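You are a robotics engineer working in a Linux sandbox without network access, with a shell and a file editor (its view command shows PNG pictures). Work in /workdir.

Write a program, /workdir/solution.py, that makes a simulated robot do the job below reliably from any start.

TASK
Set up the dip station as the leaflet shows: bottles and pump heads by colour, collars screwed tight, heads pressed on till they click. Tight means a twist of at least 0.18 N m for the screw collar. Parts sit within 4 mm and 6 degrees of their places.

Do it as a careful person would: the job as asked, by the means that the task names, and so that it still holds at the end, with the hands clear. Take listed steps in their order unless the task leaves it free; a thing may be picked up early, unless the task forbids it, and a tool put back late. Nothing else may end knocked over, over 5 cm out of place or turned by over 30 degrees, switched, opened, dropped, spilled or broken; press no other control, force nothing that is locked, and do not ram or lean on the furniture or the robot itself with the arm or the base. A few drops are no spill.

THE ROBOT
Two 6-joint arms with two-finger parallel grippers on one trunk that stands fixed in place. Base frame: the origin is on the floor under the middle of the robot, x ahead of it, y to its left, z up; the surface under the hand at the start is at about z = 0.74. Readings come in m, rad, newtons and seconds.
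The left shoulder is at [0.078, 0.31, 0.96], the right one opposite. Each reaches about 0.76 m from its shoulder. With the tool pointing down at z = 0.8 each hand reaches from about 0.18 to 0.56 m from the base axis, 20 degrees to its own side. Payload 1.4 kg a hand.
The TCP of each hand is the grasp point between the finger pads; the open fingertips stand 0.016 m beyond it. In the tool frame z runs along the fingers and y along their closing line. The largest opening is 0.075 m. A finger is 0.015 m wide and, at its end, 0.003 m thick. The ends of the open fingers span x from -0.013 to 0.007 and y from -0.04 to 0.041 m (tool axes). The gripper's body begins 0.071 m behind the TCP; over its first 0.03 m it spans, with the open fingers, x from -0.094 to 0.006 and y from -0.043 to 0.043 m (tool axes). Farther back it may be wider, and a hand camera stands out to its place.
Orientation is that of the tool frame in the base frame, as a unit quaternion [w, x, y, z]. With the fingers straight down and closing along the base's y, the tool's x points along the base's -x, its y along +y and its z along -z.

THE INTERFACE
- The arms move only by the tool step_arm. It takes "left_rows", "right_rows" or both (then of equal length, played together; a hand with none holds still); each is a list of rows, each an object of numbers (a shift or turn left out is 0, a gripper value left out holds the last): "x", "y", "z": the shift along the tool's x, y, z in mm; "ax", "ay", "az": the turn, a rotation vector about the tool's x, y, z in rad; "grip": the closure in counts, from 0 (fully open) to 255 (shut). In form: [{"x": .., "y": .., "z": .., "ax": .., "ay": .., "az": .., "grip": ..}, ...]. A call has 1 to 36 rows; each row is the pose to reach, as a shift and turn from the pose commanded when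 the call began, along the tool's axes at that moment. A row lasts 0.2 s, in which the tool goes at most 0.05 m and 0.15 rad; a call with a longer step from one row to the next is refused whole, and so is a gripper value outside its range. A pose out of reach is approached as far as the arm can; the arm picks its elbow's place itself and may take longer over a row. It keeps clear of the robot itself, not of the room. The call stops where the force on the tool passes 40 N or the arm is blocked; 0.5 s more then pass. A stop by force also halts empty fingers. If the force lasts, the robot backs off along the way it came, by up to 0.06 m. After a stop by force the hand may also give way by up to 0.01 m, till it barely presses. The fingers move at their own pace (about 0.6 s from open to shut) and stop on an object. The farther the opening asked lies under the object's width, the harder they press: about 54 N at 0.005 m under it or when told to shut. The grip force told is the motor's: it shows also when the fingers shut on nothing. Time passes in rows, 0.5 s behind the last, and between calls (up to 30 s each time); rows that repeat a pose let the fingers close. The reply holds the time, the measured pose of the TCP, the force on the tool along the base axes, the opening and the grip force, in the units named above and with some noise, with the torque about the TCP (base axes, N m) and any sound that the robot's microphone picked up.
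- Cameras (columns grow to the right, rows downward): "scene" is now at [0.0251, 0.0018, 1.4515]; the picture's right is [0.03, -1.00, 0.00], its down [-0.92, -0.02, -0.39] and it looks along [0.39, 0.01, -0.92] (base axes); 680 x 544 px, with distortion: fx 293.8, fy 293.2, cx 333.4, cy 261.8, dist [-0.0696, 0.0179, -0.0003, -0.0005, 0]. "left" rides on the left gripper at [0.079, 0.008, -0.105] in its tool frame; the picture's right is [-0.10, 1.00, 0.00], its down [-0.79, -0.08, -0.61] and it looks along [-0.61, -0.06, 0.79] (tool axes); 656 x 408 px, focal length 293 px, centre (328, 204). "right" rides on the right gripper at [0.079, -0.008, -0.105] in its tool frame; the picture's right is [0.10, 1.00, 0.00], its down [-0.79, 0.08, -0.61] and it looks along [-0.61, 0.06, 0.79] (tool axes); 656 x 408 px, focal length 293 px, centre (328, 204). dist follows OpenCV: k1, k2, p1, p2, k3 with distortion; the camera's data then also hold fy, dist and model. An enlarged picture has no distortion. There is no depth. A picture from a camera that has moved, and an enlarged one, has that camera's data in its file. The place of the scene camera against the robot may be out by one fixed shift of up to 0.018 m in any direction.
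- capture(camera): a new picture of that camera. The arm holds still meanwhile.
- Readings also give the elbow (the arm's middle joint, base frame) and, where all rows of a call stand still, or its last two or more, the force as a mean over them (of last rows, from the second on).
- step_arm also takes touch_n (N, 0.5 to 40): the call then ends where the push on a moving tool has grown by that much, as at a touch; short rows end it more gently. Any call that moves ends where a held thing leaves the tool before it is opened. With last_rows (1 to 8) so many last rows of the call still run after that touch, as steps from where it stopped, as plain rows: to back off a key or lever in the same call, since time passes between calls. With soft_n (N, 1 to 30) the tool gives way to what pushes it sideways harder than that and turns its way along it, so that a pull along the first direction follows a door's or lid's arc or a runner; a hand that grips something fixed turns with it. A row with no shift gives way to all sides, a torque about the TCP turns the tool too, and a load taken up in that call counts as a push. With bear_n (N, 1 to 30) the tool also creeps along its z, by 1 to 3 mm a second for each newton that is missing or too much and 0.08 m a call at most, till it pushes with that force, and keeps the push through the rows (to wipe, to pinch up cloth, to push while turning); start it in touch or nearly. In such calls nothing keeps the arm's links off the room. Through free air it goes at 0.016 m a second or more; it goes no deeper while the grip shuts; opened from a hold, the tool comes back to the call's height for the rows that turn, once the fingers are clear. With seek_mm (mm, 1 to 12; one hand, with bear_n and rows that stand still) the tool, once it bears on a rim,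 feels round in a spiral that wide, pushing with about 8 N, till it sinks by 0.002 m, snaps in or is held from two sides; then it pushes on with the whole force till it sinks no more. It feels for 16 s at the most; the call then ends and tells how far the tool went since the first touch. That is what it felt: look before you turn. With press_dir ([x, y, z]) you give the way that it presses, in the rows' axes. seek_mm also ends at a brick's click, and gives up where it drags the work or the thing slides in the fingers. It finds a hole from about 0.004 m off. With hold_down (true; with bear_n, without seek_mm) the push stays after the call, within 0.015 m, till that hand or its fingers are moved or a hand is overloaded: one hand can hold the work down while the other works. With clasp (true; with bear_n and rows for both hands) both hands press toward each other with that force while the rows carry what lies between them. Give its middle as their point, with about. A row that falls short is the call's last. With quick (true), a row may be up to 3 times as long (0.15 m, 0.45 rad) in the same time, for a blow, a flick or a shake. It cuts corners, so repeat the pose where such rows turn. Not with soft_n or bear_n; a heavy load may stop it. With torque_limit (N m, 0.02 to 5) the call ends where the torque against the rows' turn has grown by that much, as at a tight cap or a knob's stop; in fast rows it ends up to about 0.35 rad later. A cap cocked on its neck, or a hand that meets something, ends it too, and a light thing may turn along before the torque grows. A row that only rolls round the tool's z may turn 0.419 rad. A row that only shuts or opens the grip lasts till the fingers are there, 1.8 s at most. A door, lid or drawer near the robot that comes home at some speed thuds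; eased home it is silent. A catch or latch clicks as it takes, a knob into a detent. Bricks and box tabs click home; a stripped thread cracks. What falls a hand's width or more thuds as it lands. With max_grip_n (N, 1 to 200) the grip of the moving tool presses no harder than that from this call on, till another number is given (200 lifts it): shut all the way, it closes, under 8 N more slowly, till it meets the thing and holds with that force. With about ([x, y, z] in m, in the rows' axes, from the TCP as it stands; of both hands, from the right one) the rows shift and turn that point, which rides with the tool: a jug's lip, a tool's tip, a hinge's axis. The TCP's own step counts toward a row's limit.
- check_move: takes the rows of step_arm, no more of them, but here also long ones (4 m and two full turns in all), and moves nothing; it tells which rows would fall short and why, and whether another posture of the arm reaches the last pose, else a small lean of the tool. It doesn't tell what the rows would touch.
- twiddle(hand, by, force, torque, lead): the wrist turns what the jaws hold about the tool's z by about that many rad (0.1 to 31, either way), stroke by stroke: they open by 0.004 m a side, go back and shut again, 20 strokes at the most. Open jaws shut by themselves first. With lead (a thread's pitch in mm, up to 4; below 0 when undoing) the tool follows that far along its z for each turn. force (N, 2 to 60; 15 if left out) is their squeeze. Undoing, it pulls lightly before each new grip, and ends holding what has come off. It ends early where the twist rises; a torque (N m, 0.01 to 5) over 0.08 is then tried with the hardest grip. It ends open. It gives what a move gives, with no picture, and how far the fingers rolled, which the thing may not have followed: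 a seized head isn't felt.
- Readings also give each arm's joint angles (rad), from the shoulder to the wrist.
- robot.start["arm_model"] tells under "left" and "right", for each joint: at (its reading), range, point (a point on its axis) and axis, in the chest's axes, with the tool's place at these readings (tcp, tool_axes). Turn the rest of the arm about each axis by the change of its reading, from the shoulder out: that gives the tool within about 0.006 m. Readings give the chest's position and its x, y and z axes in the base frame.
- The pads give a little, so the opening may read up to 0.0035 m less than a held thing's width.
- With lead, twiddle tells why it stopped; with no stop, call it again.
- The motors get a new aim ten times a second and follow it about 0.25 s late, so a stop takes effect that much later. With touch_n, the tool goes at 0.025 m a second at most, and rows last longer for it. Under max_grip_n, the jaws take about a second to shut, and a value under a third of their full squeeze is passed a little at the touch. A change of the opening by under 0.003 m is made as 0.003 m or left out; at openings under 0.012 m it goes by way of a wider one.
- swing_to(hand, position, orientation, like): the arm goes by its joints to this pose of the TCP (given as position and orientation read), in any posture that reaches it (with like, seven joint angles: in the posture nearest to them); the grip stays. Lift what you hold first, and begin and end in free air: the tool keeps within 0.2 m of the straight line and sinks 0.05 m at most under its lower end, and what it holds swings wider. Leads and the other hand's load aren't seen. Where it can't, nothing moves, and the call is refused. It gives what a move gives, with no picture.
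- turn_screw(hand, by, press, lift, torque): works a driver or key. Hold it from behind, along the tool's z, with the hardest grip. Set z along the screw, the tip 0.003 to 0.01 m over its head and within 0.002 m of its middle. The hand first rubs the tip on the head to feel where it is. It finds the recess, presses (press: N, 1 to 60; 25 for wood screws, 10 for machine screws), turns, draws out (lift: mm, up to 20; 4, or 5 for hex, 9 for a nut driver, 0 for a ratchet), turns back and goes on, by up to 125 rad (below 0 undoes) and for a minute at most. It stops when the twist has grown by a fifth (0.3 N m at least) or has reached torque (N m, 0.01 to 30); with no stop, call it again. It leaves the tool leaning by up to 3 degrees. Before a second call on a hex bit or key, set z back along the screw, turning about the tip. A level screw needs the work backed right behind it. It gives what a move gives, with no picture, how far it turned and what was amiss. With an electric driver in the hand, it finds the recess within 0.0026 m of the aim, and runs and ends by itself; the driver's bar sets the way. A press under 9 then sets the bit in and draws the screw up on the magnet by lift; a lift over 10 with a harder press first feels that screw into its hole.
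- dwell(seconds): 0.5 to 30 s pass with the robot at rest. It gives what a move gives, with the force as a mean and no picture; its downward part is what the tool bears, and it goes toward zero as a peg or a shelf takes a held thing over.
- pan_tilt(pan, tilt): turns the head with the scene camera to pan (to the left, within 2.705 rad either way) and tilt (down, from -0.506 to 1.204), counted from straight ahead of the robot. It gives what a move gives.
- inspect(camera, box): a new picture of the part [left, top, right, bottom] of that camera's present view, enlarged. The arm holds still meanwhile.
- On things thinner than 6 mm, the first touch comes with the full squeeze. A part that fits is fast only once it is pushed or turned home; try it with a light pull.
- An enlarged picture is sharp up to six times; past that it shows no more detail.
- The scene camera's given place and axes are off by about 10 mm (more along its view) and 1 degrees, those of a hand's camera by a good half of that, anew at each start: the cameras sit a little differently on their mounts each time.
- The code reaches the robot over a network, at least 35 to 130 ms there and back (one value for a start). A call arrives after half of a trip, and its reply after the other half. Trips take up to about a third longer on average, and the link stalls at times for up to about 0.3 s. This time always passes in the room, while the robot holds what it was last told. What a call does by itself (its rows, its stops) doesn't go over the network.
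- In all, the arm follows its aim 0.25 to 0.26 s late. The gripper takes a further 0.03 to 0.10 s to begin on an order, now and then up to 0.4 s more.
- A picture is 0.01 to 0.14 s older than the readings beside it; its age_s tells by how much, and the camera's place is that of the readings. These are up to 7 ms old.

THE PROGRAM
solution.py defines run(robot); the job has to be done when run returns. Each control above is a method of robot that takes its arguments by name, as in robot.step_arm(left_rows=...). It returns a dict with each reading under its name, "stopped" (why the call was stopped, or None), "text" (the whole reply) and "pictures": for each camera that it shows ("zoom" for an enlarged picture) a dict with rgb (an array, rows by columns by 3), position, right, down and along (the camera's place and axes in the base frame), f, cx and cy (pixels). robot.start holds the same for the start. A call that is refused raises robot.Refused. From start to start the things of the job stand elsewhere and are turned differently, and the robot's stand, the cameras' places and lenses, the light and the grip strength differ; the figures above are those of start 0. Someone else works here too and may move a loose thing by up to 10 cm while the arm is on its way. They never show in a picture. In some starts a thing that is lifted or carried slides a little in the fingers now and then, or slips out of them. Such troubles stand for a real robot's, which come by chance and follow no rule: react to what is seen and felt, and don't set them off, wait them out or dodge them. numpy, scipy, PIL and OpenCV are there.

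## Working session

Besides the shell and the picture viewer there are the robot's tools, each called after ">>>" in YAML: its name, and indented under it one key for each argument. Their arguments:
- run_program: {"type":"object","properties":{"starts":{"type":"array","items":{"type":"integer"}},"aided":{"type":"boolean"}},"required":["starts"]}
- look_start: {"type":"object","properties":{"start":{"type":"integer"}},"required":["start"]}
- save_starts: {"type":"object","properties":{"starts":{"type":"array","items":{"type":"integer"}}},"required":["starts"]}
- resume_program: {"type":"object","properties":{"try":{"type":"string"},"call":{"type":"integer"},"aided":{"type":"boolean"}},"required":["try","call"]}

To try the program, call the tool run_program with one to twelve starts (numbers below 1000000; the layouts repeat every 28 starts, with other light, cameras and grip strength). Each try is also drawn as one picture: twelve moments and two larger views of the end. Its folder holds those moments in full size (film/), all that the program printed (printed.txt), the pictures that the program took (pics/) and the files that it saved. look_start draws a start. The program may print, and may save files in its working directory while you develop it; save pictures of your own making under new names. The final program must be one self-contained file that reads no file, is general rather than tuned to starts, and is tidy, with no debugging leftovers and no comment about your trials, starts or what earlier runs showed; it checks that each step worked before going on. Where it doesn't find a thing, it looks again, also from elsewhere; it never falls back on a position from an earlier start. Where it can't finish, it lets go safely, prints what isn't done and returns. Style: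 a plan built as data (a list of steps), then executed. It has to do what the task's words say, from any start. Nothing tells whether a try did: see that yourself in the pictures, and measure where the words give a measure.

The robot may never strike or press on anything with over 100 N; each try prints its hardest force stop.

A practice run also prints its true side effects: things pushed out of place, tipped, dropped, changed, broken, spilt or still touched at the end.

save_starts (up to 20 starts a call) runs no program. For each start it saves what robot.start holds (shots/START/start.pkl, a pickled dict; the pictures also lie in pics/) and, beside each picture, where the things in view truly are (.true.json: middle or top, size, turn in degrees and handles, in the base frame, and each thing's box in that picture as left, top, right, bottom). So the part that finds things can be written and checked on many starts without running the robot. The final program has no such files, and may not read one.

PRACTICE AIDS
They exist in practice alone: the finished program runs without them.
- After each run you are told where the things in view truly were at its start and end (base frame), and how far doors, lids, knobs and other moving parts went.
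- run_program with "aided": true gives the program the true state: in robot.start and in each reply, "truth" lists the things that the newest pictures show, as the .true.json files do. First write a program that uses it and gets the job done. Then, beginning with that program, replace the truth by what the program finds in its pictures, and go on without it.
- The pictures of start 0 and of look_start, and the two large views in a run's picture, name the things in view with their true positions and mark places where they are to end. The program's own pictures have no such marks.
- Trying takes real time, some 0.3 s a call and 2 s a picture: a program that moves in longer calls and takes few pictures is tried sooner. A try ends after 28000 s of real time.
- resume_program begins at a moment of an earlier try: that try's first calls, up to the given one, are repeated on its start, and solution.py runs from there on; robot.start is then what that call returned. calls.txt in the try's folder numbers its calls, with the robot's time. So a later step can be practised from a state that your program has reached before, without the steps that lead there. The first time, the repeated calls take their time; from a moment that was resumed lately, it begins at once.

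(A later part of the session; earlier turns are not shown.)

```bash
cd /workdir && cat src/e_arm.py
```

```text
# ---------------------------------------------------------------- arms

JOINTS = [0, 1, 3, 4, 5, 6]
FRICTION = np.array([1.2, 5.5, 1.5, 11, 10, 7.5]) * 1e-3
BACKLASH = np.array([2.7, 1.6, 1, 1, 2.5, 1]) * 1e-3
COMPLIANCE = np.array([1 / 70, 1 / 70, 1 / 70, 1 / 12, 1 / 12, 1 / 12])
FULL_OPENING = 75 * MM


class Trouble(Exception):
    """A step didn't work; it may be tried again."""


class Linkage:
    """An arm as the robot describes it: a turning base, three parallel joints, a wrist swing and a roll."""

    def __init__(self, model, chest):
        points = apply(chest, np.array(model['point'])[JOINTS])
        axes = unit(np.array(model['axis'])[JOINTS]) @ chest[:3, :3].T
        tool = chest @ pose(model['tcp'], Rotation.from_matrix(np.array(model['tool_axes']).T).as_matrix())
        wrist = points[4] + axes[4] * ((points[5] - points[4]) @ axes[4])
        self.base = np.r_[points[0, :2], points[1, 2]]
        self.lengths = norm(np.diff([self.base, *points[1:4], wrist], axis=0))
        self.wrist = apply(inverse(tool), wrist)
        start = self.angles(tool[None])[0]
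        senses = np.sign(np.sum(axes * [difference(p, tool)[3:] for p in self.reach(start + 0.1 * np.eye(6))[0]], 1))
        self.limits = np.sort(start + senses * (np.array(model['range']).T - model['at'])[:, JOINTS], 0)

    def reach(self, angles):
        """Tool poses for rows of joint angles, and the places of shoulder, elbow, wrist pitch and wrist."""
        slopes = np.c_[np.full(len(angles), np.pi / 2), np.cumsum(angles[:, 1:4], 1)]
        out = np.c_[np.cos(angles[:, 0]), np.sin(angles[:, 0]), np.zeros(len(angles))]
        links = np.sin(slopes)[..., None] * out[:, None] + np.cos(slopes)[..., None] * UP
        joints = self.base + np.cumsum(links * self.lengths[:, None], 1)
        poses = np.tile(np.eye(4), (len(angles), 1, 1))
        poses[:, :3, :3] = Rotation.from_euler('ZYX', np.c_[angles[:, 0], slopes[:, 3], angles[:, 4]]).as_matrix() @ \
            turn(angles[:, 5:] * UP)
        poses[:, :3, 3] = joints[:, 3] - poses[:, :3, :3] @ self.wrist
        return poses, joints

    def angles(self, poses):
        """Joint angles for tool poses; the elbow is straight for those out of reach."""
        inset, upper, lower, last = self.lengths
        wrist = poses[:, :3, 3] + poses[:, :3, :3] @ self.wrist - self.base
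        heading = np.arctan2(wrist[:, 1], wrist[:, 0])
        axes = turn(-heading[:, None] * UP) @ poses[:, :3, :3]
        slope = np.arctan2(axes[:, 0, 2], axes[:, 2, 2]) % (2 * np.pi)
        out, up = norm(wrist[:, :2]) - inset - last * np.sin(slope), wrist[:, 2] - last * np.cos(slope)
        bend = np.arccos(np.clip((out ** 2 + up ** 2 - upper ** 2 - lower ** 2) / (2 * upper * lower), -1, 1))
        shoulder = np.arctan2(out, up) - np.arctan2(lower * np.sin(bend), upper + lower * np.cos(bend))
        return np.c_[heading, shoulder, bend, slope - shoulder - bend, -np.arcsin(np.clip(axes[:, 1, 2], -1, 1)),
                     np.arctan2(axes[:, 1, 0], axes[:, 1, 1])]

    def room(self, angles):
        """How far each posture is from a joint's limit or a straight elbow, in rad."""
        limit = np.minimum(angles - self.limits[0], self.limits[1] - angles).min(1)
        return np.minimum(limit, np.minimum((angles[:, 2] - 0.2) / 2, 1.3 - np.abs(angles[:, 4])))

    def sag(self, angles, calibration):
        """What the joints truly stand beyond their readings: an offset, and a give under the arm's weight."""
        poses, joints = self.reach(angles)
        out = poses[:, None, :3, 3] - joints
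        side = np.c_[-np.sin(angles[:, 0]), np.cos(angles[:, 0]), np.zeros(len(angles))]
        axes = np.stack([side, side, side, unit(np.cross(side, joints[:, 3] - joints[:, 2]))], 1)
        return calibration[:6] - np.pad(np.cross(axes, out)[..., 2] * calibration[6:10], ((0, 0), (1, 1)))

    def true_poses(self, angles, calibration):
        base, tool = self.misplacement(calibration)
        return base @ self.reach(angles + self.sag(angles, calibration))[0] @ tool

    def read_angles(self, poses, calibration):
        """The joint readings at which the tool truly stands at these poses."""
        base, tool = self.misplacement(calibration)
        angles = self.angles(inverse(base) @ poses @ inverse(tool))
        readings = angles - self.sag(angles - calibration[:6], calibration)
        readings[angles[:, 2] == 0, 2] = 0
        return readings

    def misplacement(self, calibration):
        return nudged(pose(self.base), calibration[10:16]) @ pose(-self.base), nudged(np.eye(4), calibration[16:])

    def sensitivity(self, angles, calibration):
        """How the true pose changes with each number of the calibration."""
        here = self.true_poses(angles[None], calibration)[0]
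        return np.array([difference(self.true_poses(angles[None], calibration + step)[0], here)
                         for step in np.eye(len(calibration)) * 1e-5]).T / 1e-5

    def calibration_spread(self):
        """Joint offsets, gives, and misplacements of base and tool; the base makes up for the offsets near the robot."""
        root = block_diag(np.diag([.7, 1, 1, 3.5, 2.5, 3]) * DEG, np.eye(4) * 0.025, spread((5, 5, 8), .5), spread(1, .25))
        home = self.angles(pose(self.base + [.26, 0, .05], tool_axes(0, 0))[None])[0]
        root[10:13, :10] = -self.sensitivity(home, np.zeros(len(root)))[:3, :10] @ root[:10, :10]
        return root


class Belief:
    """The joint covariance of all that is estimated, in named blocks."""

    def __init__(self):
        self.blocks, self.covariance = {}, np.zeros((0, 0))

    def loosen(self, key, root, keep=1.):
        """Scales what is known about a block by keep, and adds doubt."""
        if key not in self.blocks:
            self.blocks[key] = slice(len(self.covariance), len(self.covariance) + len(root))
            self.covariance = np.pad(self.covariance, (0, len(root)))
        block = self.blocks[key]
        self.covariance[block] *= keep
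        self.covariance[:, block] *= keep
        self.covariance[block, block] += root @ root.T

    def rows(self, parts):
        """A pose's change as a linear map of the whole state, from its map of each block."""
        out = np.zeros((6, len(self.covariance)))
        for key, part in parts.items():
            out[:, self.blocks[key]] = part
        return out


class Hand:
    """One arm: where its tool truly is, and how to move it there."""

    SLACK, JOLT = spread(1, 0.2), spread(0.6, 0.1)

    def __init__(self, robot, side, belief, hands):
        self.robot, self.side, self.belief, self.hands = robot, side, belief, hands
        start = robot.start
        self.sign = 1 if side == 'left' else -1
        self.linkage = Linkage(start['arm_model'][side], pose(start['chest position'], np.array(start['chest axes']).T))
        self.frame = Frame(side, PALM)
        self.fingers = [Frame('finger', finger_solids(s, s == self.sign), parent=self.frame) for s in (1, -1)]
        lens = start['pictures'][side]
        self.lens = np.array(lens['rgb'].shape[1::-1]), lens['f'], np.array([lens['cx'], lens['cy']])
        self.told_mount = inverse(self.told_pose(start)) @ camera_pose(lens)
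        self.camera = Frame('camera', local=self.told_mount, parent=self.frame)
        self.tint, self.held = np.zeros(3), None
        root = self.linkage.calibration_spread()
        self.calibration, self.slack, self.backlash = np.zeros(len(root)), np.zeros(6), np.zeros(6)
        belief.loosen(self, root)
        belief.loosen(self.frame, self.SLACK)
        self.angles = self.readings = self.aim = self.linkage.angles(self.told_pose(start)[None])[0]
        self.read(start)

    @property
    def pose(self):
        return self.frame.local

    def told_pose(self, reply):
        w, x, y, z = reply[self.side + '_orientation']
        return pose(reply[self.side + '_position'], Rotation.from_quat([x, y, z, w]).as_matrix())

    def locate(self, told, aims=()):
        """Takes in a reading of the tool's pose, reached by way of these joint aims."""
        readings, way = self.linkage.angles(told[None])[0], [self.readings]
        for aim in aims:
            way.append(np.clip(way[-1], aim - FRICTION, aim + FRICTION))
        way = [self.readings, *np.where(np.abs(way - way[-1]) < 0.008, readings, way)[1:], readings]
        for step in np.diff(way, axis=0):
            self.backlash = np.clip(self.backlash - step, -BACKLASH, BACKLASH)
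        moved = np.abs(way - self.readings).max()
        keep = np.exp(-moved / 0.25)
        self.belief.loosen(self.frame, self.SLACK * np.sqrt(1 - keep ** 2) + self.JOLT * min(moved / 0.006, 1) * keep, keep)
        self.readings, self.angles, self.slack = readings, readings + self.backlash, self.slack * keep
        self.frame.local = nudged(self.linkage.true_poses(self.angles[None], self.calibration)[0], self.slack)

    def read(self, reply, aims=()):
        self.locate(self.told_pose(reply), aims)
        self.opening = reply[self.side + '_opening']
        self.force = np.array(reply.get(self.side + '_mean force', reply[self.side + '_force']), float)
        self.torque = np.array(reply[self.side + '_torque'], float)
        for finger, side in zip(self.fingers, (1, -1)):
            finger.local = pose([0, side * self.opening / 2, 0])

    def dependence(self):
        return {self: self.linkage.sensitivity(self.angles, self.calibration), self.frame: np.eye(6)}

    def correct(self, change):
        """Takes in a change of what is believed; what the calibration doesn't explain of it counts as slack."""
        self.frame.local = nudged(self.pose, self.belief.rows(self.dependence()) @ change)
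        self.calibration = self.calibration + change[self.belief.blocks[self]]
        self.slack = difference(self.pose, self.linkage.true_poses(self.angles[None], self.calibration)[0])

    def call(self, name, aims=(), **arguments):
        try:
            reply = getattr(self.robot, name)(**arguments)
        except self.robot.Refused as refusal:
            raise Trouble(f'the robot refused a call: {refusal}') from None
        for hand in self.hands:
            if hand.side + '_orientation' in reply:
                hand.read(reply, aims if hand is self and not reply['stopped'] else ())
        return reply

    def picture(self, zoom=None):
        """A new picture; round a point to zoom on, it is enlarged till a pixel there is under half a millimetre."""
        if zoom is None:
            data = self.call('capture', camera=self.side)['pictures'][self.side]
        else:
            (size, focal, centre), point = self.lens, apply(inverse(self.camera.world), zoom)
            half = size / 2 * np.clip(0.45 * MM * focal / point[2], 0.2, 1)
            middle = np.clip(point[:2] / point[2] * focal + centre, half, size - half)
            data = self.call('inspect', camera=self.side, box=[int(v) for v in (*middle - half, *middle + half)])['pictures']['zoom']
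        self.locate(camera_pose(data) @ inverse(self.told_mount))
        fingers = [Frame('finger', f.solids, f.local, self.frame) for f in self.fingers]
        return Picture(data, self.camera, [self.frame] + fingers, self.tint)

    def postures(self, poses):
        return self.linkage.read_angles(np.asarray(poses), self.calibration)

    def follow(self, path, opening=None, rest=1, **options):
        """Plays true tool poses, leading each joint by its friction and backlash. What load or push there is stays."""
        band = FRICTION + BACKLASH
        lead = np.clip((self.aim - self.angles) / band, -1, 1)
        self.aim, aims, last = self.angles + lead * band, [], self.angles
        for angles in self.postures([nudged(p, -self.slack) for p in path]):
            lead, last = np.clip(lead + (angles - last) / 0.003, -1, 1), angles
            aims.append(angles + lead * band)
        return self.play(aims + aims[-1:] * rest, opening, **options)

    def play(self, aims, opening=None, **options):
        """Plays joint aims as rows, split where they are too long, until a call is stopped."""
        ends = [self.aim, *aims]
        poses = self.linkage.reach(np.array(ends))[0]
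        counts = [int(norm(difference(a, b).reshape(2, 3) / [[0.045], [0.135]]).max()) + 1 for a, b in zip(poses, poses[1:])]
        aims = [aim for a, b, count in zip(ends, aims, counts) for aim in np.linspace(a, b, count + 1)[1:]]
        for first in range(0, len(aims), 36):
            start, *poses = self.linkage.reach(np.array([self.aim, *aims[first:first + 36]]))[0]
            steps = [difference(inverse(start) @ p, np.eye(4)) * [1e3, 1e3, 1e3, 1, 1, 1] for p in poses]
            rows = [dict(zip(('x', 'y', 'z', 'ax', 'ay', 'az'), map(float, step))) for step in steps]
            if opening is not None:
                rows[0]['grip'] = int(np.clip(255 * (1 - opening / FULL_OPENING), 0, 255))
            if 'bear_n' in options:
                options['press_dir'] = [float(v) for v in -start[2, :3]]
            reply = self.call('step_arm', aims[first:first + 36], **{self.side + '_rows': rows}, **options)
            self.aim = self.readings if reply['stopped'] or 'bear_n' in options else aims[first + len(rows) - 1]
            if reply['stopped']:
                break
        return reply

    def still(self, rows=1, opening=None, **options):
        return self.play([self.aim] * rows, opening, **options)

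    def press(self, force, rows):
        """Adds to the downward push, leading each soft joint by what it gives, so that the tool keeps its pose."""
        here, *moved = self.linkage.reach(np.vstack([self.angles, self.angles + 1e-4 * np.eye(6)]))[0][:, 2, 3]
        give = force * COMPLIANCE * (here - np.array(moved)) / 1e-4
        return self.play([self.aim + give * min(row / rows, 1) for row in range(1, rows + 3)])

    def move(self, goal, step=0.02, **options):
        return self.follow(between(self.pose, goal, step), **options)

    def settle(self, goal, tolerance=0.8 * MM, tries=5):
        """Brings the tool, or the foot of what it holds, onto a goal close by. Returns the miss that is left."""
        point = self.held.local if self.held else np.eye(4)
        for attempt in range(tries + 1):
            miss = difference(goal @ point, self.pose @ point)
            if attempt == tries or norm(miss * [1, 1, .35, .04, .04, .06]) < tolerance:
                return miss
            self.move(goal, rest=0)


def camera_pose(data):
    return pose(data['position'], Rotation.from_matrix(np.array([data['right'], data['down'], data['along']]).T).as_matrix())


def between(a, b, step, long_way=False):
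    """Poses on the straight way from a to b, b included; the turn about the upright is made apart from the rest."""
    spin = yaw_of(b[:3, :3] @ a[:3, :3].T)
    lean = turn_vector(turn(-UP * spin) @ b[:3, :3] @ a[:3, :3].T)
    spin -= long_way * np.sign(spin) * 2 * np.pi
    count = int(max(norm(b[:3, 3] - a[:3, 3]), 0.3 * (abs(spin) + norm(lean))) / step) + 1
    shares = np.arange(1, count + 1)[:, None] / count
    poses = np.tile(np.eye(4), (count, 1, 1))
    poses[:, :3, 3] = a[:3, 3] + shares * (b[:3, 3] - a[:3, 3])
    poses[:, :3, :3] = turn(shares * spin * UP) @ turn(shares * lean) @ a[:3, :3]
    return poses
```

```bash
cd /workdir && cat src/f_scene.py src/g_plan.py
```

```text
# ---------------------------------------------------------------- the scene

TABLE = 0.74
SHAPE_ERROR = spread(0.15, 0.1)

Sighting = namedtuple('Sighting', 'change certainty share count weakest match ground shown missing')


class Thing(Frame):
    def __init__(self, kind, solids, colour=None):
        super().__init__(f'{colour} {kind}' if colour else kind, solids)
        self.kind, self.colour, self.found, self.seated = KINDS[kind], colour, False, False
        self.skin = skin(solids, 9 * MM)

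    @property
    def loose(self):
        """Whether it lies on the table, free to be moved."""
        return len(self.kind.headings) > 0 and not self.seated and not self.parent and \
            apply(self.world, self.skin)[:, 2].min() < TABLE + 3 * MM

    def doubt(self, shift, rise, tilt, spin):
        """A spread in mm and degrees; a round thing's spin can't be seen, and is left alone."""
        return spread((shift, shift, rise), (tilt, tilt, spin if self.kind.period > 30 else 0))

    def on_table(self, shift, spin):
        return self.doubt(shift, 0.1, 0.03, spin)

    def in_grip(self, shift, swing):
        """A spread in tool axes: between the pads a thing may slide, swing about their line and, if round, spin."""
        lever = self.local[:3, :3] @ UP * -self.kind.height
        spin = self.local[:3, 2] * (self.kind.period == 360) * 3 * swing * DEG
        root = np.c_[spread((shift, .3, shift), (.4, swing, .4)), np.r_[0, 0, 0, spin]]
        root[:3] += np.cross(root[3:].T, lever).T
        return root

    def rests(self):
        """The ways it may stand on the table, as finely turned as its length asks."""
        period = self.kind.period
        if not len(self.kind.headings):
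            return [upright((0, 0, 0), yaw * DEG) for yaw in range(-20, 21, 5)]
        step = max(10 * MM / norm(self.skin[:, :2]).max() / DEG, 5)
        return [upright((0, 0, 0), yaw * DEG) for yaw in np.linspace(0, period, int(period / step) + 1, endpoint=False)]


class Scene:
    """What is known of the things and the arms, and how pictures add to it."""

    def __init__(self, robot):
        self.belief, self.hands = Belief(), []
        self.hands += [Hand(robot, side, self.belief, self.hands) for side in ('left', 'right')]
        self.table = Frame('table', [box((200, 720), (-500, 500), (-20, 0), 'table', mute=True),
                                     box((-500, 1500), (-1000, 1000), (-200, -.1), 'any', mute=True)], pose(UP * TABLE))
        self.station, self.rack = Thing('station', station_solids(['any'] * 3)), Thing('rack', RACK)
        self.pan = Thing('pan', PAN)
        self.bottles = {colour: Thing('bottle', bottle_solids(colour), colour) for colour in COLOURS}
        self.heads = {colour: Thing('head', head_solids(colour), colour) for colour in COLOURS}
        self.pumps, self.collars = [Thing('pump', PUMP) for _ in range(3)], [Thing('collar', COLLAR) for _ in range(3)]
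        self.things = [self.station, self.rack, *self.bottles.values(), self.pan, *self.collars, *self.heads.values(),
                       *self.pumps]
        self.label_votes = np.zeros((3, 3))

    def known(self, *but):
        return [thing for thing in self.things if thing.found and thing not in but]

    def place(self, thing, place, doubt):
        """Sets what is believed of a thing's place anew."""
        thing.parent, thing.local, thing.found = None, place, True
        self.belief.loosen(thing, doubt, keep=0)

    def pick_up(self, hand, thing):
        """Takes a thing as held: the pads have centred it, and squared it to their faces."""
        thing.hand_to(hand.frame)
        hand.held, thing.seated = thing, False
        middle = thing.local @ pose(UP * thing.kind.height)
        for axis in (2, 0, 1) if len(thing.kind.headings) <= 4 else (2,):
            if abs(middle[1, axis]) < 0.5:
                middle = nudged(middle, np.r_[0, 0, 0, np.cross(middle[:3, axis], middle[:3, axis] * [1, 0, 1])])
        thing.local = shifted(middle, [0, -middle[1, 3], 0]) @ pose(-UP * thing.kind.height)
        self.belief.loosen(thing, thing.in_grip(2, 1), keep=0)
        self.belief.loosen(hand.frame, 2 * hand.SLACK)

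    def calibrate_camera(self, hand):
        """Finds how the camera sits on the gripper, and its tint, from the fingers at three openings."""
        pictures = []
        for opening in (25 * MM, 50 * MM, FULL_OPENING):
            hand.still(3, opening)
            pictures.append(hand.picture())
        seen = pictures[-1]
        inner = cv2.erode(seen.covered(seen.gripper[1:]), np.ones((41, 41))) > 0
        hand.tint[:] = (np.median(shade(seen.rgb[inner]), 0) - UP * FINGER_BRIGHTNESS) * [1, 1, .5]
        fingers = [finger for picture in pictures for finger in picture.gripper[1:]]
        fit = Fit(pictures, [], fingers, [hand.camera], spread(7, .45))
        if fit.support()[0] < 0.4:
            fit.undo()
            raise Trouble(f"the {hand.side} camera doesn't show its fingers as expected")

    def sight(self, pictures, wanted, chief=None):
        """What the pictures tell, by the wanted things' edges, of all that is believed. Changes nothing."""
        cameras = [picture.frame.parent for picture in pictures]
        hands = [hand for hand in self.hands if hand.frame in cameras or hand.held in wanted]
        rows = np.vstack([self.belief.rows(hand.dependence()) for hand in hands] + [
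            self.belief.rows({thing: np.kron(np.eye(2), thing.parent.world[:3, :3] if thing.parent else np.eye(3))})
            for thing in wanted[::-1]])
        shared = rows @ self.belief.covariance
        root = np.linalg.cholesky(shared @ rows.T + np.kron(np.eye(len(rows) // 6), SHAPE_ERROR ** 2))
        frames = [self.table] + self.known() + [part for hand in self.hands if hand.frame not in cameras
                                                for part in (hand.frame, *hand.fingers)]
        fit = Fit(pictures, frames, wanted, [hand.frame for hand in hands] + wanted[::-1], root)
        colours = max(paint_match(picture, frames, wanted[0]) for picture in pictures)
        fit.undo()
        gain = np.linalg.solve(root, shared).T
        missing = [thing for thing in wanted if fit.support(thing)[0] < 0.35 and list(fit.owner).count(thing) > 15]
        return Sighting(gain @ fit.state, gain @ (np.eye(len(root)) - fit.covariance) @ gain.T, *fit.support(chief),
                        fit.weakest(), *colours, missing)

    def accept(self, sighting):
        self.belief.covariance -= sighting.certainty
        for thing in self.known():
            thing.local = nudged(thing.local, sighting.change[self.belief.blocks[thing]])
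        for hand in self.hands:
            hand.correct(sighting.change)

    def look(self, hand, focus=None, zoom=None):
        """Takes a picture, enlarged round a point if one is given, and sharpens by it all but the focus."""
        pictures = [hand.picture(zoom)]
        landmarks = [thing for thing in self.known(focus) if any(p.shows(apply(thing.world, thing.skin)) for p in pictures)]
        if landmarks:
            sighting = self.sight(pictures, landmarks)
            if sighting.share > 0.45 and sighting.count > 50:
                self.accept(sighting)
                for thing in sighting.missing:
                    if thing.loose and zoom is None:
                        self.find_again(pictures[0], thing)
        return pictures

    def confirm(self, pictures, thing, wider, *beside):
        """True if a thing shows about where it is believed to be, or within a wider spread; its place is then sharpened.
        What is held is also looked for lower down, as it may have slid."""
        believed, covariance = thing.local, self.belief.covariance.copy()
        trials = [(0.12, believed, covariance, self.sight(pictures, [thing, *beside], thing))]
        self.belief.covariance = covariance.copy()
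        self.belief.loosen(thing, wider)
        for slide in np.arange(0, min(thing.skin[:, 2].max() - thing.kind.height, 0.04) if thing.parent else 0.001, 0.008):
            if slide and max(trial[3].share * trial[3].match for trial in trials) > 0.5:
                break
            thing.local = believed @ pose(-UP * slide)
            trials.append((0, thing.local, self.belief.covariance, self.sight(pictures, [thing, *beside], thing)))
        _, thing.local, self.belief.covariance, sighting = max(trials, key=lambda t: t[0] + t[3].share + t[3].weakest + t[3].match)
        good = sighting.share > 0.45 and sighting.count >= 12 and sighting.match > 0.6
        if good:
            self.accept(sighting)
        else:
            thing.local, self.belief.covariance = believed, covariance
        return good

    def find_again(self, picture, thing):
        """Searches round the place of a thing that doesn't show there. It keeps that place if it isn't found."""
        before = thing.world
        if self.find(picture, thing, before[:2, 3], (0.12, 0.12)):
            return True
        self.place(thing, before, thing.on_table(1.5, 1.5))
        return False

    def find(self, picture, thing, centre=(0.48, 0), span=(0.25, 0.54)):
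        """Searches a picture for a thing on the table."""
        thing.found, trials = False, []
        for place in scan(picture, thing.solids, thing.rests(), self.known(), np.r_[centre, TABLE], span):
            self.place(thing, place, thing.on_table(9, 8))
            sighting = self.sight([picture], [thing])
            there = nudged(place, sighting.change[self.belief.blocks[thing]])
            if sighting.share > 0.55 and sighting.weakest > 0.35 and sighting.count >= 15 and sighting.match > 0.7 and \
                    sighting.ground > 0.5 and sighting.shown > (0.8 if thing is self.pan else 0.55) and gaps(self.known(thing), apply(there, thing.skin)).min() > -3 * MM:
                trials.append((sighting.share * sighting.match * np.sqrt(sighting.shown), place, sighting))
        thing.found = bool(trials)
        if trials:
            _, thing.local, sighting = max(trials, key=lambda trial: trial[0])
            self.accept(sighting)
        return thing.found

    def read_labels(self, picture):
        """Adds up how well each pocket's label suits each colour."""
        if not self.station.found:
            return
        eye, frames = picture.frame.position, [self.station] + self.known(self.station) + picture.gripper
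        for votes, y in zip(self.label_votes, POCKET_Y):
            points = apply(self.station.world, np.array([(-30.7, y + dy, z) for dy in range(-22, 23, 4) for z in (28, 40)]) * MM)
            pixels, depth = picture.project(points)
            shows = (cast(frames, eye, unit(points - eye))[0] > norm(points - eye) - 2 * MM) & picture.inside(pixels) & (depth > 0)
            shades = shade(sample(picture.rgb, pixels)) - picture.tint
            votes += [likeness(shades, PAINTS.index(colour)) @ shows for colour in COLOURS]

    def labels(self):
        """The colours of the pockets from left to right, or None while they aren't clear."""
        order = max(permutations(range(3)), key=lambda order: self.label_votes[range(3), order].sum())
        votes = self.label_votes[range(3), order]
        return [COLOURS[k] for k in order] if np.all(votes > 5 + 0.6 * self.label_votes.sum(1)) else None


# ---------------------------------------------------------------- planning

LEANS = np.arange(0, 81, 10) * DEG
BACK_OFF = 45 * MM
BODY = np.array([(x, y, z, 17) for x in (-8, -36, -66, -80) for y in (-28, 0, 28) for z in (-75, -95)] +
                [(-44, 0, -118, 42), (-44, 0, -150, 42), (20, 0, -118, 18), (45, 0, -120, 15), (68, 0, -120, 15)]) * MM
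FINGER_SKIN = skin(finger_solids(1, True)[:2], 8 * MM)

# Tool places for the left hand, mirrored for the right one: x, y, z over the table, heading and lean in degrees.
PARK = (0.46, 0.37, 0.27, -55, 45)

Place = namedtuple('Place', 'pose lift')
Hop = namedtuple('Hop', 'hand grasp place')


def view_pose(hand, view):
    x, y, z, heading, lean = view
    return pose((x, y * hand.sign, TABLE + z), tool_axes(heading * hand.sign * DEG, lean * DEG))


def watch_pose(hand, point):
    """The parking pose, with the fingers raised so far that a point shows below their tips."""
    sight = point - view_pose(hand, PARK)[:3, 3]
    return view_pose(hand, (*PARK[:4], min(np.arctan2(norm(sight[:2]) + 0.13, -sight[2]) / DEG - 19, 62)))


def swung(p, centre, angle, rise=0.):
    """A pose turned about the upright through a centre."""
    return upright(centre + UP * rise, angle) @ pose(-centre) @ p


def grasp_of(kind, heading, lean):
    """The tool's pose in the axes of the thing that it holds."""
    return pose(UP * kind.height, tool_axes(heading, lean)) @ pose(-kind.point)


def backed_off(poses, distance=BACK_OFF):
    return poses @ pose(-UP * distance)


def raised(poses, height):
    return pose(UP * height) @ poses


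class Planner:
    """Chooses grasps and ways that are in reach and clear of what is known."""

    def __init__(self, scene):
        self.scene = scene
        x, y, z = scene.hands[0].linkage.base / MM
        self.trunk = Frame('trunk', [box((-200, x + 90), (-y - 130, y + 130), (0, z - 55), 'any'),
                                     box((-100, 40), (-50, 50), (0, 1600), 'any')])

    def balls(self, hand, poses, angles):
        """Centres and radii of balls that cover the gripper's body, its camera and the forearm."""
        joints = hand.linkage.reach(angles + hand.calibration[:6])[1] + hand.calibration[10:13]
        gripper = np.vstack([BODY, np.r_[apply(hand.camera.local, -UP * 9 * MM), 17 * MM]])
        forearm = [joints[:, 1] + share * (joints[:, 2] - joints[:, 1]) for share in (.5, .75, 1)] + [joints[:, 3]]
        centres = np.concatenate([gripper[:, :3] @ poses[:, :3, :3].transpose(0, 2, 1) + poses[:, None, :3, 3],
                                  np.stack(forearm, 1)], 1)
        return centres, np.r_[gripper[:, 3], [42 * MM] * 4]

    def clearance(self, hand, poses, opening, thing=None, carried=False, parked=False):
        """For each pose the room to the joints' limits, and the gaps at the fingers and at all else that moves."""
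        scene, angles = self.scene, hand.postures(poses)
        room, fingers, body = hand.linkage.room(angles), np.zeros(len(poses)), np.zeros(len(poses))
        reached = room > 0
        if not reached.any():
            return room, fingers, body
        poses, obstacles = poses[reached], [scene.table, self.trunk] + scene.known(thing, hand.held)
        points = np.vstack([(FINGER_SKIN + [0, opening / 2, 0]) * [1, side, 1] for side in (1, -1)] +
                           ([apply(thing.local, thing.skin)] if carried else []))
        points = points @ poses[:, :3, :3].transpose(0, 2, 1) + poses[:, None, :3, 3]
        fingers[reached] = gaps(obstacles, points.reshape(-1, 3)).reshape(len(poses), -1).min(1)
        centres, radii = self.balls(hand, poses, angles[reached])
        gap = gaps(obstacles, centres.reshape(-1, 3)).reshape(len(poses), -1) - radii
        other = next(h for h in scene.hands if h is not hand)
        other_pose = view_pose(other, PARK) if parked else other.pose
        other_centres, other_radii = self.balls(other, other_pose[None], other.postures([other_pose]))
        apart = norm(centres[:, :, None] - other_centres) - radii[:, None] - other_radii
        body[reached] = np.minimum(gap.min(1), apart.min((1, 2)) - 15 * MM)
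        return room, fingers, body

    def ease(self, hand, thing, place):
        """How easy each grasp (by lean and heading) is for the thing at a place; 0 where it can't be had."""
        kind = thing.kind
        poses = place.pose @ np.array([grasp_of(kind, h * DEG, lean) for lean in LEANS for h in kind.headings])
        ease = np.where(np.abs(poses[:, 2, 1]) < 0.3, 1., 0.)
        for stage, extra in ((poses, 10), (raised(poses, place.lift), 0), (backed_off(poses), 14), (backed_off(poses, 20 * MM), 14)):
            live = ease > 0
            if live.any():
                room, fingers, body = self.clearance(hand, stage[live], kind.width + extra * MM, thing, parked=True)
                ease[live] = np.min([ease[live], (room - 0.04) / 0.3, (body - 2 * MM) / (12 * MM), fingers / (1.2 * MM)], 0)
        angles = hand.postures(poses)
        comfort = 1 - 0.15 * np.abs(angles[:, 4]) - 0.05 * np.abs(angles[:, 5]) - 0.05 * np.abs(angles[:, 3] - 0.5)
        return (np.maximum(ease, 0) * comfort).reshape(len(LEANS), -1)

    def hop(self, thing, goal, relays):
        """The first grasp and place on the easiest way to a goal, by way of relay places where one grasp won't do."""
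        kind, hands = thing.kind, self.scene.hands
        places, eases = [], []
        for more in ([Place(thing.world, self.way_out(thing)), goal], *relays):
            places += more
            eases += [np.array([self.ease(hand, thing, place) for hand in hands]) for place in more]
            table = np.array(eases).reshape(len(places), len(hands), len(LEANS), 360 // kind.period, -1)
            best = table.max(3).reshape(len(places), -1)
            links = np.minimum(best[:, None], best)
            cost = 1 + 0.6 / np.maximum(links.max(2), 1e-9)
            to_goal = np.where(np.arange(len(places)) == 1, 0, np.inf)
            for _ in range(3):
                to_goal = np.minimum(to_goal, (cost + to_goal).min(1))
            first = 1 + np.argmin((cost[0] + to_goal)[1:])
            total = cost[0, first] + to_goal[first]
            if total < (3.4 if len(places) == 2 else 6.5):
                break
        if total > 1e3:
            raise Trouble(f'no grasp takes the {thing.name} to its place')
        side, lean, heading = np.unravel_index(links[0, first].argmax(), table[0, :, :, 0].shape)
        here, there = (kind.headings[table[k, side, lean, :, heading].argmax() * table.shape[4] + heading] for k in (0, first))
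        place = Place(places[first].pose @ upright((0, 0, 0), (there - here) * DEG), places[first].lift)
        return Hop(hands[side], grasp_of(kind, here * DEG, LEANS[lean]), place), first == 1

    def arc(self, thing):
        """The hand, lean and two headings between which a round thing can be turned farthest where it sits."""
        headings, arcs = np.arange(-90, 91, 5) * DEG, []
        for hand in self.scene.hands:
            for lean in np.array([50, 60, 70]) * DEG:
                poses = pose(thing.position) @ np.array([grasp_of(thing.kind, heading, lean) for heading in headings])
                room, fingers, body = self.clearance(hand, poses, thing.kind.width + 10 * MM, thing, parked=True)
                ends = np.flatnonzero(np.diff(np.r_[0, (room > 0.1) & (fingers > 1.5 * MM) & (body > 12 * MM), 0]))
                arcs += [(min(b - a, 19) - 3 * lean, hand, lean, headings[b - 1], headings[a]) for a, b in ends.reshape(-1, 2)]
        if not arcs:
            raise Trouble(f'there is no room to turn the {thing.name}')
        return max(arcs, key=lambda arc: arc[0])[1:]

    def way_out(self, thing):
        """How far a thing has to be lifted from where it is."""
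        return (FLANGE + 12) * MM if thing in self.scene.pumps and tilt_of(thing.world) < 0.5 else 30 * MM

    def route(self, hand, goal, step):
        """The shortest clear way of a few: straight, or over what lies between."""
        start, routes = hand.pose, [[goal]]
        for rise in np.arange(0, 0.22, 0.03):
            top = max(start[2, 3], goal[2, 3]) + rise
            for inward in (0, 0.06, 0.13):
                ends = [shifted(p, UP * (top - p[2, 3]) + inward * unit((hand.linkage.base - p[:3, 3]) * [1, 1, 0]))
                        for p in (start, goal)]
                lifted, over = (raised(p, min(top - p[2, 3], 0.06)) for p in (start, goal))
                routes += [[ends[0], goal], [ends[1], goal], [*ends, goal], [lifted, *ends, over, goal]]
        routes.sort(key=lambda route: norm(np.diff([p[:3, 3] for p in [start] + route], axis=0)).sum())
        best = -np.inf, None
        for route in routes:
            for long_way in (False, True):
                legs = list(zip([start] + route, route))
                path = np.concatenate([between(a, b, 12 * MM, long_way and norm(difference(a, b)[3:]) > 1) for a, b in legs])
                angles = hand.postures(path)
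                if hand.linkage.room(angles)[len(path) // 8:].min() <= 0.02 or \
                        np.abs(np.diff([hand.angles, *angles], axis=0)).max() > 0.5:
                    continue
                _, fingers, body = self.clearance(hand, path, hand.opening, hand.held, hand.held is not None)
                gap = np.minimum(fingers, body)
                from_ends = [gap[k] - 4 * MM + 0.2 * norm(path[:, :3, 3] - path[k, :3, 3]) for k in (0, -1)]
                spare = np.min(gap - np.minimum(16 * MM, np.min(from_ends, 0)))
                if spare > best[0]:
                    best = spare, np.concatenate([between(a, b, step, long_way and norm(difference(a, b)[3:]) > 1)
                                                  for a, b in legs]), gap.min()
                if spare >= 0:
                    return best[1]
                break
        if best[1] is None or best[0] < -10 * MM:
            raise Trouble(f'no clear way for the {hand.side} hand')
        return best[1]
```

```bash
cd /workdir && cat src/d_vision.py
```

```text
# ---------------------------------------------------------------- pictures

class Picture:
    """A camera picture that rides on a frame whose axes are right, down and along."""

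    def __init__(self, data, frame, gripper, tint):
        self.frame, self.gripper, self.tint = frame, gripper, tint
        self.f, self.centre = data['f'], np.array([data['cx'], data['cy']]) - 0.5
        self.raw = np.asarray(data['rgb'])
        self.size = np.array(self.raw.shape[1::-1])
        self.rgb = cv2.GaussianBlur(self.raw.astype(np.float32), (0, 0), 0.8)
        self.slopes = [cv2.Scharr(self.rgb, cv2.CV_32F, *d, scale=1 / 32) for d in ((1, 0), (0, 1))]

    def project(self, points):
        local = apply(inverse(self.frame.world), points)
        return local[..., :2] * self.f / np.maximum(local[..., 2:], 1e-3) + self.centre, local[..., 2]

    def rays(self, pixels):
        local = np.hstack([(pixels - self.centre) / self.f, np.ones((len(pixels), 1))])
        return unit(local) @ self.frame.world[:3, :3].T

    def inside(self, pixels, margin=2):
        return np.all((pixels >= margin) & (pixels <= self.size - 1 - margin), -1)

    def shows(self, points):
        pixels, depth = self.project(points)
        return np.any(self.inside(pixels, -30) & (depth > 0))

    def covered(self, frames):
        """A mask of the pixels that these frames' solids cover."""
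        mask = np.zeros(self.raw.shape[:2], np.uint8)
        for frame in frames:
            for solid in frame.solids:
                pixels, depth = self.project(apply(frame.world, solid.points))
                if np.sum(depth > 0.005) > 2:
                    cv2.fillConvexPoly(mask, cv2.convexHull(pixels[depth > 0.005].round().astype(np.int32)), 1)
        return mask


def sample(image, pixels):
    pixels = np.asarray(pixels, np.float32)
    flat = pixels.reshape(-1, 2)
    rows = -(-len(flat) // 1024)
    padded = np.resize(flat, (rows, 1024, 2))
    values = cv2.remap(image, padded, None, cv2.INTER_LINEAR, borderMode=cv2.BORDER_REPLICATE)
    return values.reshape(rows * 1024, -1)[:len(flat)].reshape(*pixels.shape[:-1], -1)


def shade(rgb):
    """Redness, blueness and brightness, all as logarithms."""
    r, g, b = np.moveaxis(np.log(rgb + 10.), -1, 0)
    return np.stack([r - g, b - g, (r + g + b) / 3], -1)


def likeness(shades, paint):
    """How well each shade suits its paint, from 0 to 1."""
    off = np.maximum(np.maximum(SHADE_LOW[paint] - shades, shades - SHADE_HIGH[paint]), 0) / SHADE_SLACK[paint]
    return np.exp(-0.5 * np.sum(off ** 2, -1))


def outline(picture, frames, wanted, spacing=4.):
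    """Points on the wanted frames' visible edges, with their picture normals and the paint on both sides."""
    eye = picture.frame.position
    frames = frames + picture.gripper
    found = [(np.zeros((0, 3)), np.zeros((0, 2)), np.zeros(0, int), np.zeros(0, int))]
    for i, frame in enumerate(frames):
        pieces = [j for j, solid in enumerate(frame.solids) if not solid.mute]
        if frame not in wanted or not pieces:
            continue
        world = frame.world
        edges = np.vstack([frame.solids[j].edges for j in pieces])
        piece = np.concatenate([np.full(len(frame.solids[j].edges), j) for j in pieces])
        sight = apply(inverse(world), eye) - edges[:, :3]
        left, right = np.sum(edges[:, 6:9] * sight, 1) > 0, np.sum(edges[:, 9:] * sight, 1) > 0
        sharp = np.sum(edges[:, 6:9] * edges[:, 9:], 1) < np.cos(40 * DEG)
        keep = (left != right) | (sharp & left & right)
        a, b, piece = apply(world, edges[keep, :3]), apply(world, edges[keep, 3:6]), piece[keep]
        (pa, da), (pb, db) = picture.project(a), picture.project(b)
        length = np.where((da > 0.015) & (db > 0.015), np.minimum(norm(pb - pa), 900), 0)
        total = np.cumsum(length)
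        marks = np.arange(spacing / 2, total[-1] if len(total) else 0, spacing)
        k = np.searchsorted(total, marks)
        share = np.clip((marks - total[k]) / np.maximum(length[k], 1e-9) + 1, 0, 1)
        tangent = unit(pb - pa)[k]
        found.append((a[k] + (b - a)[k] * share[:, None], tangent[:, ::-1] * [1, -1], np.full(len(k), i), piece[k]))
    points, normals, owner, piece = (np.concatenate(part) for part in zip(*found))
    pixels, _ = picture.project(points)
    keep = picture.inside(pixels, 3)
    points, normals, owner, piece, pixels = points[keep], normals[keep], owner[keep], piece[keep], pixels[keep]
    if not len(points):
        return None
    rays = picture.rays(np.vstack([pixels + side * normals for side in (-0.7, 0.7, -3, 3)]))
    distance, normal, paint, hit_owner, hit_piece = (
        v.reshape(4, len(points), *v.shape[1:]) for v in cast(frames, eye, rays))
    own = (hit_owner[:2] == owner) & (hit_piece[:2] == piece)
    reach = norm(points - eye)
    step = 1.5 * MM + 5 * reach / picture.f
    unhidden = np.all(own | (distance[:2] > reach - step), 0)
    differs = (paint[0] != paint[1]) | (np.sum(normal[0] * normal[1], 1) < 0.8) | \
        (np.abs(np.minimum(distance[0], 9) - np.minimum(distance[1], 9)) > 3 * step)
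    finger = PAINTS.index('finger')
    own_paint = np.where(own[0], paint[0], paint[1])
    clear = np.where(own_paint == finger, paint[0] != paint[1], ~np.any((paint == finger) & (distance < reach - 8 * MM), 0))
    keep = own.any(0) & unhidden & differs & clear
    sides = np.where(paint[:2] == paint[2:], paint[:2], 0).T
    if not keep.any():
        return None
    solid = (100 * owner + piece)[keep]
    return dict(points=points[keep], pixels=pixels[keep], normals=normals[keep], sides=sides[keep], piece=piece[keep],
                owner=np.array(frames)[owner[keep]], plain=(paint[0] == paint[1])[keep], trust=np.bincount(solid)[solid] ** -.5)


def edge_candidates(picture, edge, reach, count=4):
    """For each outline point, the likeliest real edges along its normal: offsets in pixels and weights."""
    offsets = np.arange(-reach - 3, reach + 4.)
    normals = edge['normals'][:, None]
    tangents = normals[..., ::-1] * [1, -1]
    line = edge['pixels'][:, None] + offsets[:, None] * normals
    lines = np.stack([line + k * tangents for k in (-1.3, 0, 1.3)])
    gx, gy, rgb = (sample(image, lines).mean(0) for image in (*picture.slopes, picture.rgb))
    across = norm(gx * normals[..., :1] + gy * normals[..., 1:])
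    along = norm(gx * tangents[..., :1] + gy * tangents[..., 1:])
    before, here, after = across[:, 2:-4], across[:, 3:-3], across[:, 4:-2]
    shades = shade(rgb) - picture.tint
    suits = likeness(shades[:, 1:-5], edge['sides'][:, :1]) * likeness(shades[:, 5:-1], edge['sides'][:, 1:])
    suits = np.maximum(suits, likeness(shades[:, :-6], edge['sides'][:, :1]) * likeness(shades[:, 6:], edge['sides'][:, 1:]))
    floor = (1.2 + 0.02 * rgb[:, 3:-3].mean(-1)) * np.where(edge['plain'], 1, 1.8)[:, None]
    weight = here ** 2 / (here ** 2 + floor ** 2) * (here ** 2 / (here ** 2 + along[:, 3:-3] ** 2 + 1e-6)) ** 6
    weight *= (0.03 + 0.97 * suits) * ((here >= before) & (here > after)) * picture.inside(line[:, 3:-3])
    fine = offsets[3:-3] + 0.5 * (before - after) / np.minimum(before - 2 * here + after, -1e-6)
    best = np.argsort(-weight, 1)[:, :count]
    weight = np.take_along_axis(weight, best, 1)
    return np.where(weight > 0, np.take_along_axis(fine, best, 1), 0), weight


def edge_jacobian(picture, edge, free):
    """How far each outline point moves along its normal when the free frames are nudged."""
    axes = picture.frame.world[:3, :3]
    local = apply(inverse(picture.frame.world), edge['points'])
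    flat = edge['normals'] * picture.f / local[:, 2:]
    pull = np.c_[flat, -np.sum(flat * local[:, :2], 1) / local[:, 2]] @ axes.T
    jacobian = np.zeros((len(pull), 6 * len(free)))
    for k, frame in enumerate(free):
        carried = np.zeros(len(pull))
        for owner in set(edge['owner']):
            carried[edge['owner'] == owner] = frame in owner.chain()
        carried -= frame in picture.frame.chain()
        jacobian[:, 6 * k:6 * k + 6] = carried[:, None] * np.c_[pull, np.cross(edge['points'] - frame.position, pull)]
    return jacobian


def spread(shift, angle):
    """Square root of a pose's covariance, from mm and degrees (one number or one for each axis)."""
    return np.diag(np.r_[np.ones(3) * shift * MM, np.ones(3) * angle * DEG])


class Fit:
    """Moves the free frames, within the root of their covariance, till the wanted edges lie on those in the pictures."""

    STRAY = 0.15

    def __init__(self, pictures, frames, wanted, free, root):
        self.pictures, self.frames, self.wanted, self.free, self.root = pictures, frames, wanted, free, root
        self.first = [frame.local for frame in free]
        self.turns = [np.eye(3) if f.parent is None else f.parent.world[:3, :3] for f in free]
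        self.state = np.zeros(len(root))
        self.random = np.random.default_rng(0)
        if not self.measure(3):
            return
        reach = int(min(3 * np.percentile(norm(self.jacobian), 80), 50))
        for width in [w for w in (reach, reach // 2, reach // 4) if w > 4] + [4, 3]:
            if not self.measure(width):
                break
            step = self.explore(width) if width > 4 else np.zeros_like(self.state)
            self.move(self.settle(step, (2., 1.4, 1., 1., .9, .9)) if width > 3 else self.finish())

    def measure(self, width):
        parts = []
        for picture in self.pictures:
            edge = outline(picture, self.frames, self.wanted)
            if edge:
                parts.append((edge_jacobian(picture, edge, self.free) @ self.root,
                              *edge_candidates(picture, edge, width), edge['owner'], edge['trust']))
        self.owner, self.agreement, self.covariance = [], np.zeros(0), np.eye(len(self.state))
        if parts:
            self.jacobian, self.offsets, self.weights, self.owner, self.trust = (np.concatenate(part) for part in zip(*parts))
        return bool(parts)

    def explore(self, width):
        """The best of many random steps, drawn ever more narrowly."""
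        pick = self.random.permutation(len(self.offsets))[:500]
        jacobian, grid = self.jacobian[pick], np.arange(-width - 6, width + 6.5, 0.5)
        size = len(self.state)
        normal = jacobian.T @ jacobian / len(pick)
        best = np.zeros((1, size))
        for blur, scatter, count in ((max(width / 6, 1.5), width * .7, 2500), (max(width / 10, 1.3), width / 4, 1500),
                                     (1.2, width / 9, 1000)):
            table = np.log(self.STRAY + np.max(self.weights[pick, :, None] * np.exp(
                -0.5 * ((grid - self.offsets[pick, :, None]) / blur) ** 2), 1))
            root = np.linalg.cholesky(np.linalg.inv(np.eye(size) * (width / scatter) ** 2 / 3 + normal / scatter ** 2))
            steps = np.vstack([best, best[self.random.integers(len(best), size=count)] +
                               self.random.normal(size=(count, size)) @ root.T])
            cells = np.clip(((steps @ jacobian.T - grid[0]) * 2 + .5).astype(int), 0, len(grid) - 1)
            score = table[np.arange(len(pick)), cells].sum(1) * 0.4 - 0.5 * np.sum((steps + self.state) ** 2, 1)
            best = steps[np.argsort(-score)[:12]]
        settled = [self.settle(step, (2., 1.4, 1., 1.)) for step in [*best[:6], np.zeros(size)]]
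        return max(settled, key=self.merit)

    def merit(self, step):
        misses = self.offsets - (self.jacobian @ step)[:, None]
        match = np.max(self.weights * np.exp(-0.5 * misses ** 2), 1)
        return 0.4 * np.log(self.STRAY + match).sum() - 0.5 * np.sum((step + self.state) ** 2)

    def solve(self, step, blur, trust=1.):
        """The step that best meets the edges near those of the given step, and its information matrix."""
        near = self.weights * np.exp(-0.5 * ((self.offsets - (self.jacobian @ step)[:, None]) / blur) ** 2)
        share = near * np.reshape(trust, (-1, 1)) / (near.sum(1, keepdims=True) + self.STRAY) / blur ** 2
        normal = (self.jacobian.T * share.sum(1)) @ self.jacobian + np.eye(len(step))
        return np.linalg.solve(normal, self.jacobian.T @ np.sum(share * self.offsets, 1) - self.state), normal

    def settle(self, step, blurs):
        for blur in blurs:
            step, _ = self.solve(step, blur)
        return step

    def finish(self):
        """The last step, in which the points of one solid count for less: gloss and shadow shift whole edges."""
        step = self.settle(np.zeros_like(self.state), (.9,) * 3)
        self.agreement = np.max((self.weights > 0.15) * (np.abs(self.offsets - (self.jacobian @ step)[:, None]) < 1.4), 1)
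        step, normal = self.solve(step, .9, self.trust)
        self.covariance = np.linalg.inv(normal)
        return step

    def move(self, step):
        self.state = self.state + step
        changes = (self.root @ self.state).reshape(-1, 6)
        for frame, first, axes, change in zip(self.free, self.first, self.turns, changes):
            frame.local = nudged(first, np.r_[axes.T @ change[:3], axes.T @ change[3:]])

    def undo(self):
        for frame, first in zip(self.free, self.first):
            frame.local = first

    def support(self, frame=None):
        """The share of the outline (of one frame, or of all) that was found, and how many points that is."""
        found = self.agreement[[frame in (None, owner) for owner in self.owner]]
        return found.sum() / max(len(found), 1), int(found.sum())

    def weakest(self):
        """The share of the outline that was found, counted for the level shift of the last frame that it backs least."""
        if not len(self.owner):
            return 0.
        pull = np.linalg.solve(self.root.T, self.jacobian.T)[-6:-4] * MM
        found, whole = (pull * self.agreement) @ pull.T, pull @ pull.T
        return np.linalg.eigvals(np.linalg.solve(whole + 1e-3 * np.eye(2), found)).real.min()


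def paint_match(picture, frames, thing):
    """How well the colours suit a thing where it should show, how well the table beside it, and how much of it shows."""
    pixels, depth = picture.project(apply(thing.world, thing.skin))
    low, high = pixels[depth > 0.005].min(0, initial=1e4), pixels[depth > 0.005].max(0, initial=-1e4)
    grid = np.random.default_rng(0).random((900, 2)) * (high - low + 16) + low - 8
    eye, rays = picture.frame.position, picture.rays(grid)
    whole = np.sum(cast([thing], eye, rays)[3] == 0)
    _, _, paint, owner, _ = cast([thing] + [f for f in frames + picture.gripper if f is not thing], eye, rays)
    shades = shade(sample(picture.rgb, grid)) - picture.tint
    suits, table = likeness(shades, paint), likeness(shades, PAINTS.index('table'))
    shows, beside = (owner == 0) & picture.inside(grid), (paint == PAINTS.index('table')) & picture.inside(grid)
    if not shows.any():
        return 0., 0., 0.
    return min(suits[shows].mean(), 2 * (1 - table[shows].mean())), table[beside].sum() / (beside.sum() + 5), shows.sum() / whole


def paint_marks(picture, solids, place):
    """Points on a thing at this place with the paint that shows there, and points just beside it with paint -1."""
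    model, eye = Frame('', solids, place), picture.frame.position
    corners = apply(place, np.vstack([solid.points for solid in solids]))
    sight = unit(corners.mean(0) - eye)
    right = unit(np.cross(sight, UP + 0.01))
    across = np.array([right, np.cross(sight, right)])
    flat = (corners - corners.mean(0)) @ across.T
    step = np.sqrt(np.prod(np.ptp(flat, axis=0)) / 160)
    grid = np.stack(np.meshgrid(*(np.arange(low - 2.5 * step, high + 2.5 * step, step)
                                  for low, high in zip(flat.min(0), flat.max(0)))), -1)
    rays = unit(corners.mean(0) + grid.reshape(-1, 2) @ across - eye)
    distance, _, paint, owner, _ = cast([model], eye, rays)
    gap, nearest = distance_transform_edt((owner < 0).reshape(grid.shape[:2]), return_indices=True)
    distance = distance[np.ravel_multi_index(nearest, grid.shape[:2]).ravel()]
    keep = np.where(owner < 0, np.abs(gap.ravel() - 2) < 0.5, paint != PAINTS.index('hole'))
    return (eye + rays * distance[:, None] - place[:3, 3])[keep], np.where(owner < 0, -1, paint)[keep]


def scan(picture, solids, rests, known, centre, span, count=3):
    """The likeliest poses, by colour, of a thing that lies in one of these rests within a span round a centre."""
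    cell, level, border = 4 * MM, 8 * MM, 64
    shades = shade(picture.rgb) - picture.tint
    open_view = 1 - picture.covered(known + picture.gripper)
    table = likeness(shades, PAINTS.index('table'))
    contrast = {paint: likeness(shades, paint) - table for paint in {s.paint for s in solids if s.paint in TELLING}}
    contrast[-1] = -np.max(list(contrast.values()), 0)
    contrast = {paint: (image * open_view).astype(np.float32) for paint, image in contrast.items()}
    sx, sy = (np.asarray(span) / cell).astype(int)
    cells = np.stack(np.meshgrid(np.arange(-sx - border, sx + border + 1), np.arange(-sy - border, sy + border + 1),
                                 [0], indexing='ij'), -1)[:, :, 0] * cell + centre
    layers, scores = {}, []
    for rest in rests:
        marks, paints = paint_marks(picture, solids, shifted(rest, centre))
        score = np.zeros((2 * sx + 1, 2 * sy + 1), np.float32)
        for mark, paint in zip(marks + rest[:3, 3], paints):
            if paint in contrast:
                key = paint, round(mark[2] / level)
                if key not in layers:
                    pixels, depth = picture.project(cells + UP * key[1] * level)
                    layers[key] = sample(contrast[paint], pixels)[..., 0] * picture.inside(pixels) * (depth > 0)
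                i, j = np.clip(np.round(mark[:2] / cell).astype(int) + border, 0, 2 * border)
                weight = 0.3 / np.sum(paints < 0) if paint < 0 else 0.7 / np.sum(paints >= 0)
                score += weight * layers[key][i:i + 2 * sx + 1, j:j + 2 * sy + 1]
        scores.append(score)
    scores, found = np.array(scores), []
    for _ in range(count):
        k, i, j = np.unravel_index(scores.argmax(), scores.shape)
        if scores[k, i, j] < 0.25:
            break
        found.append(shifted(rests[k], cells[i + border, j + border]))
        scores[k, max(i - 5, 0):i + 6, max(j - 5, 0):j + 6] = 0
    return found
```

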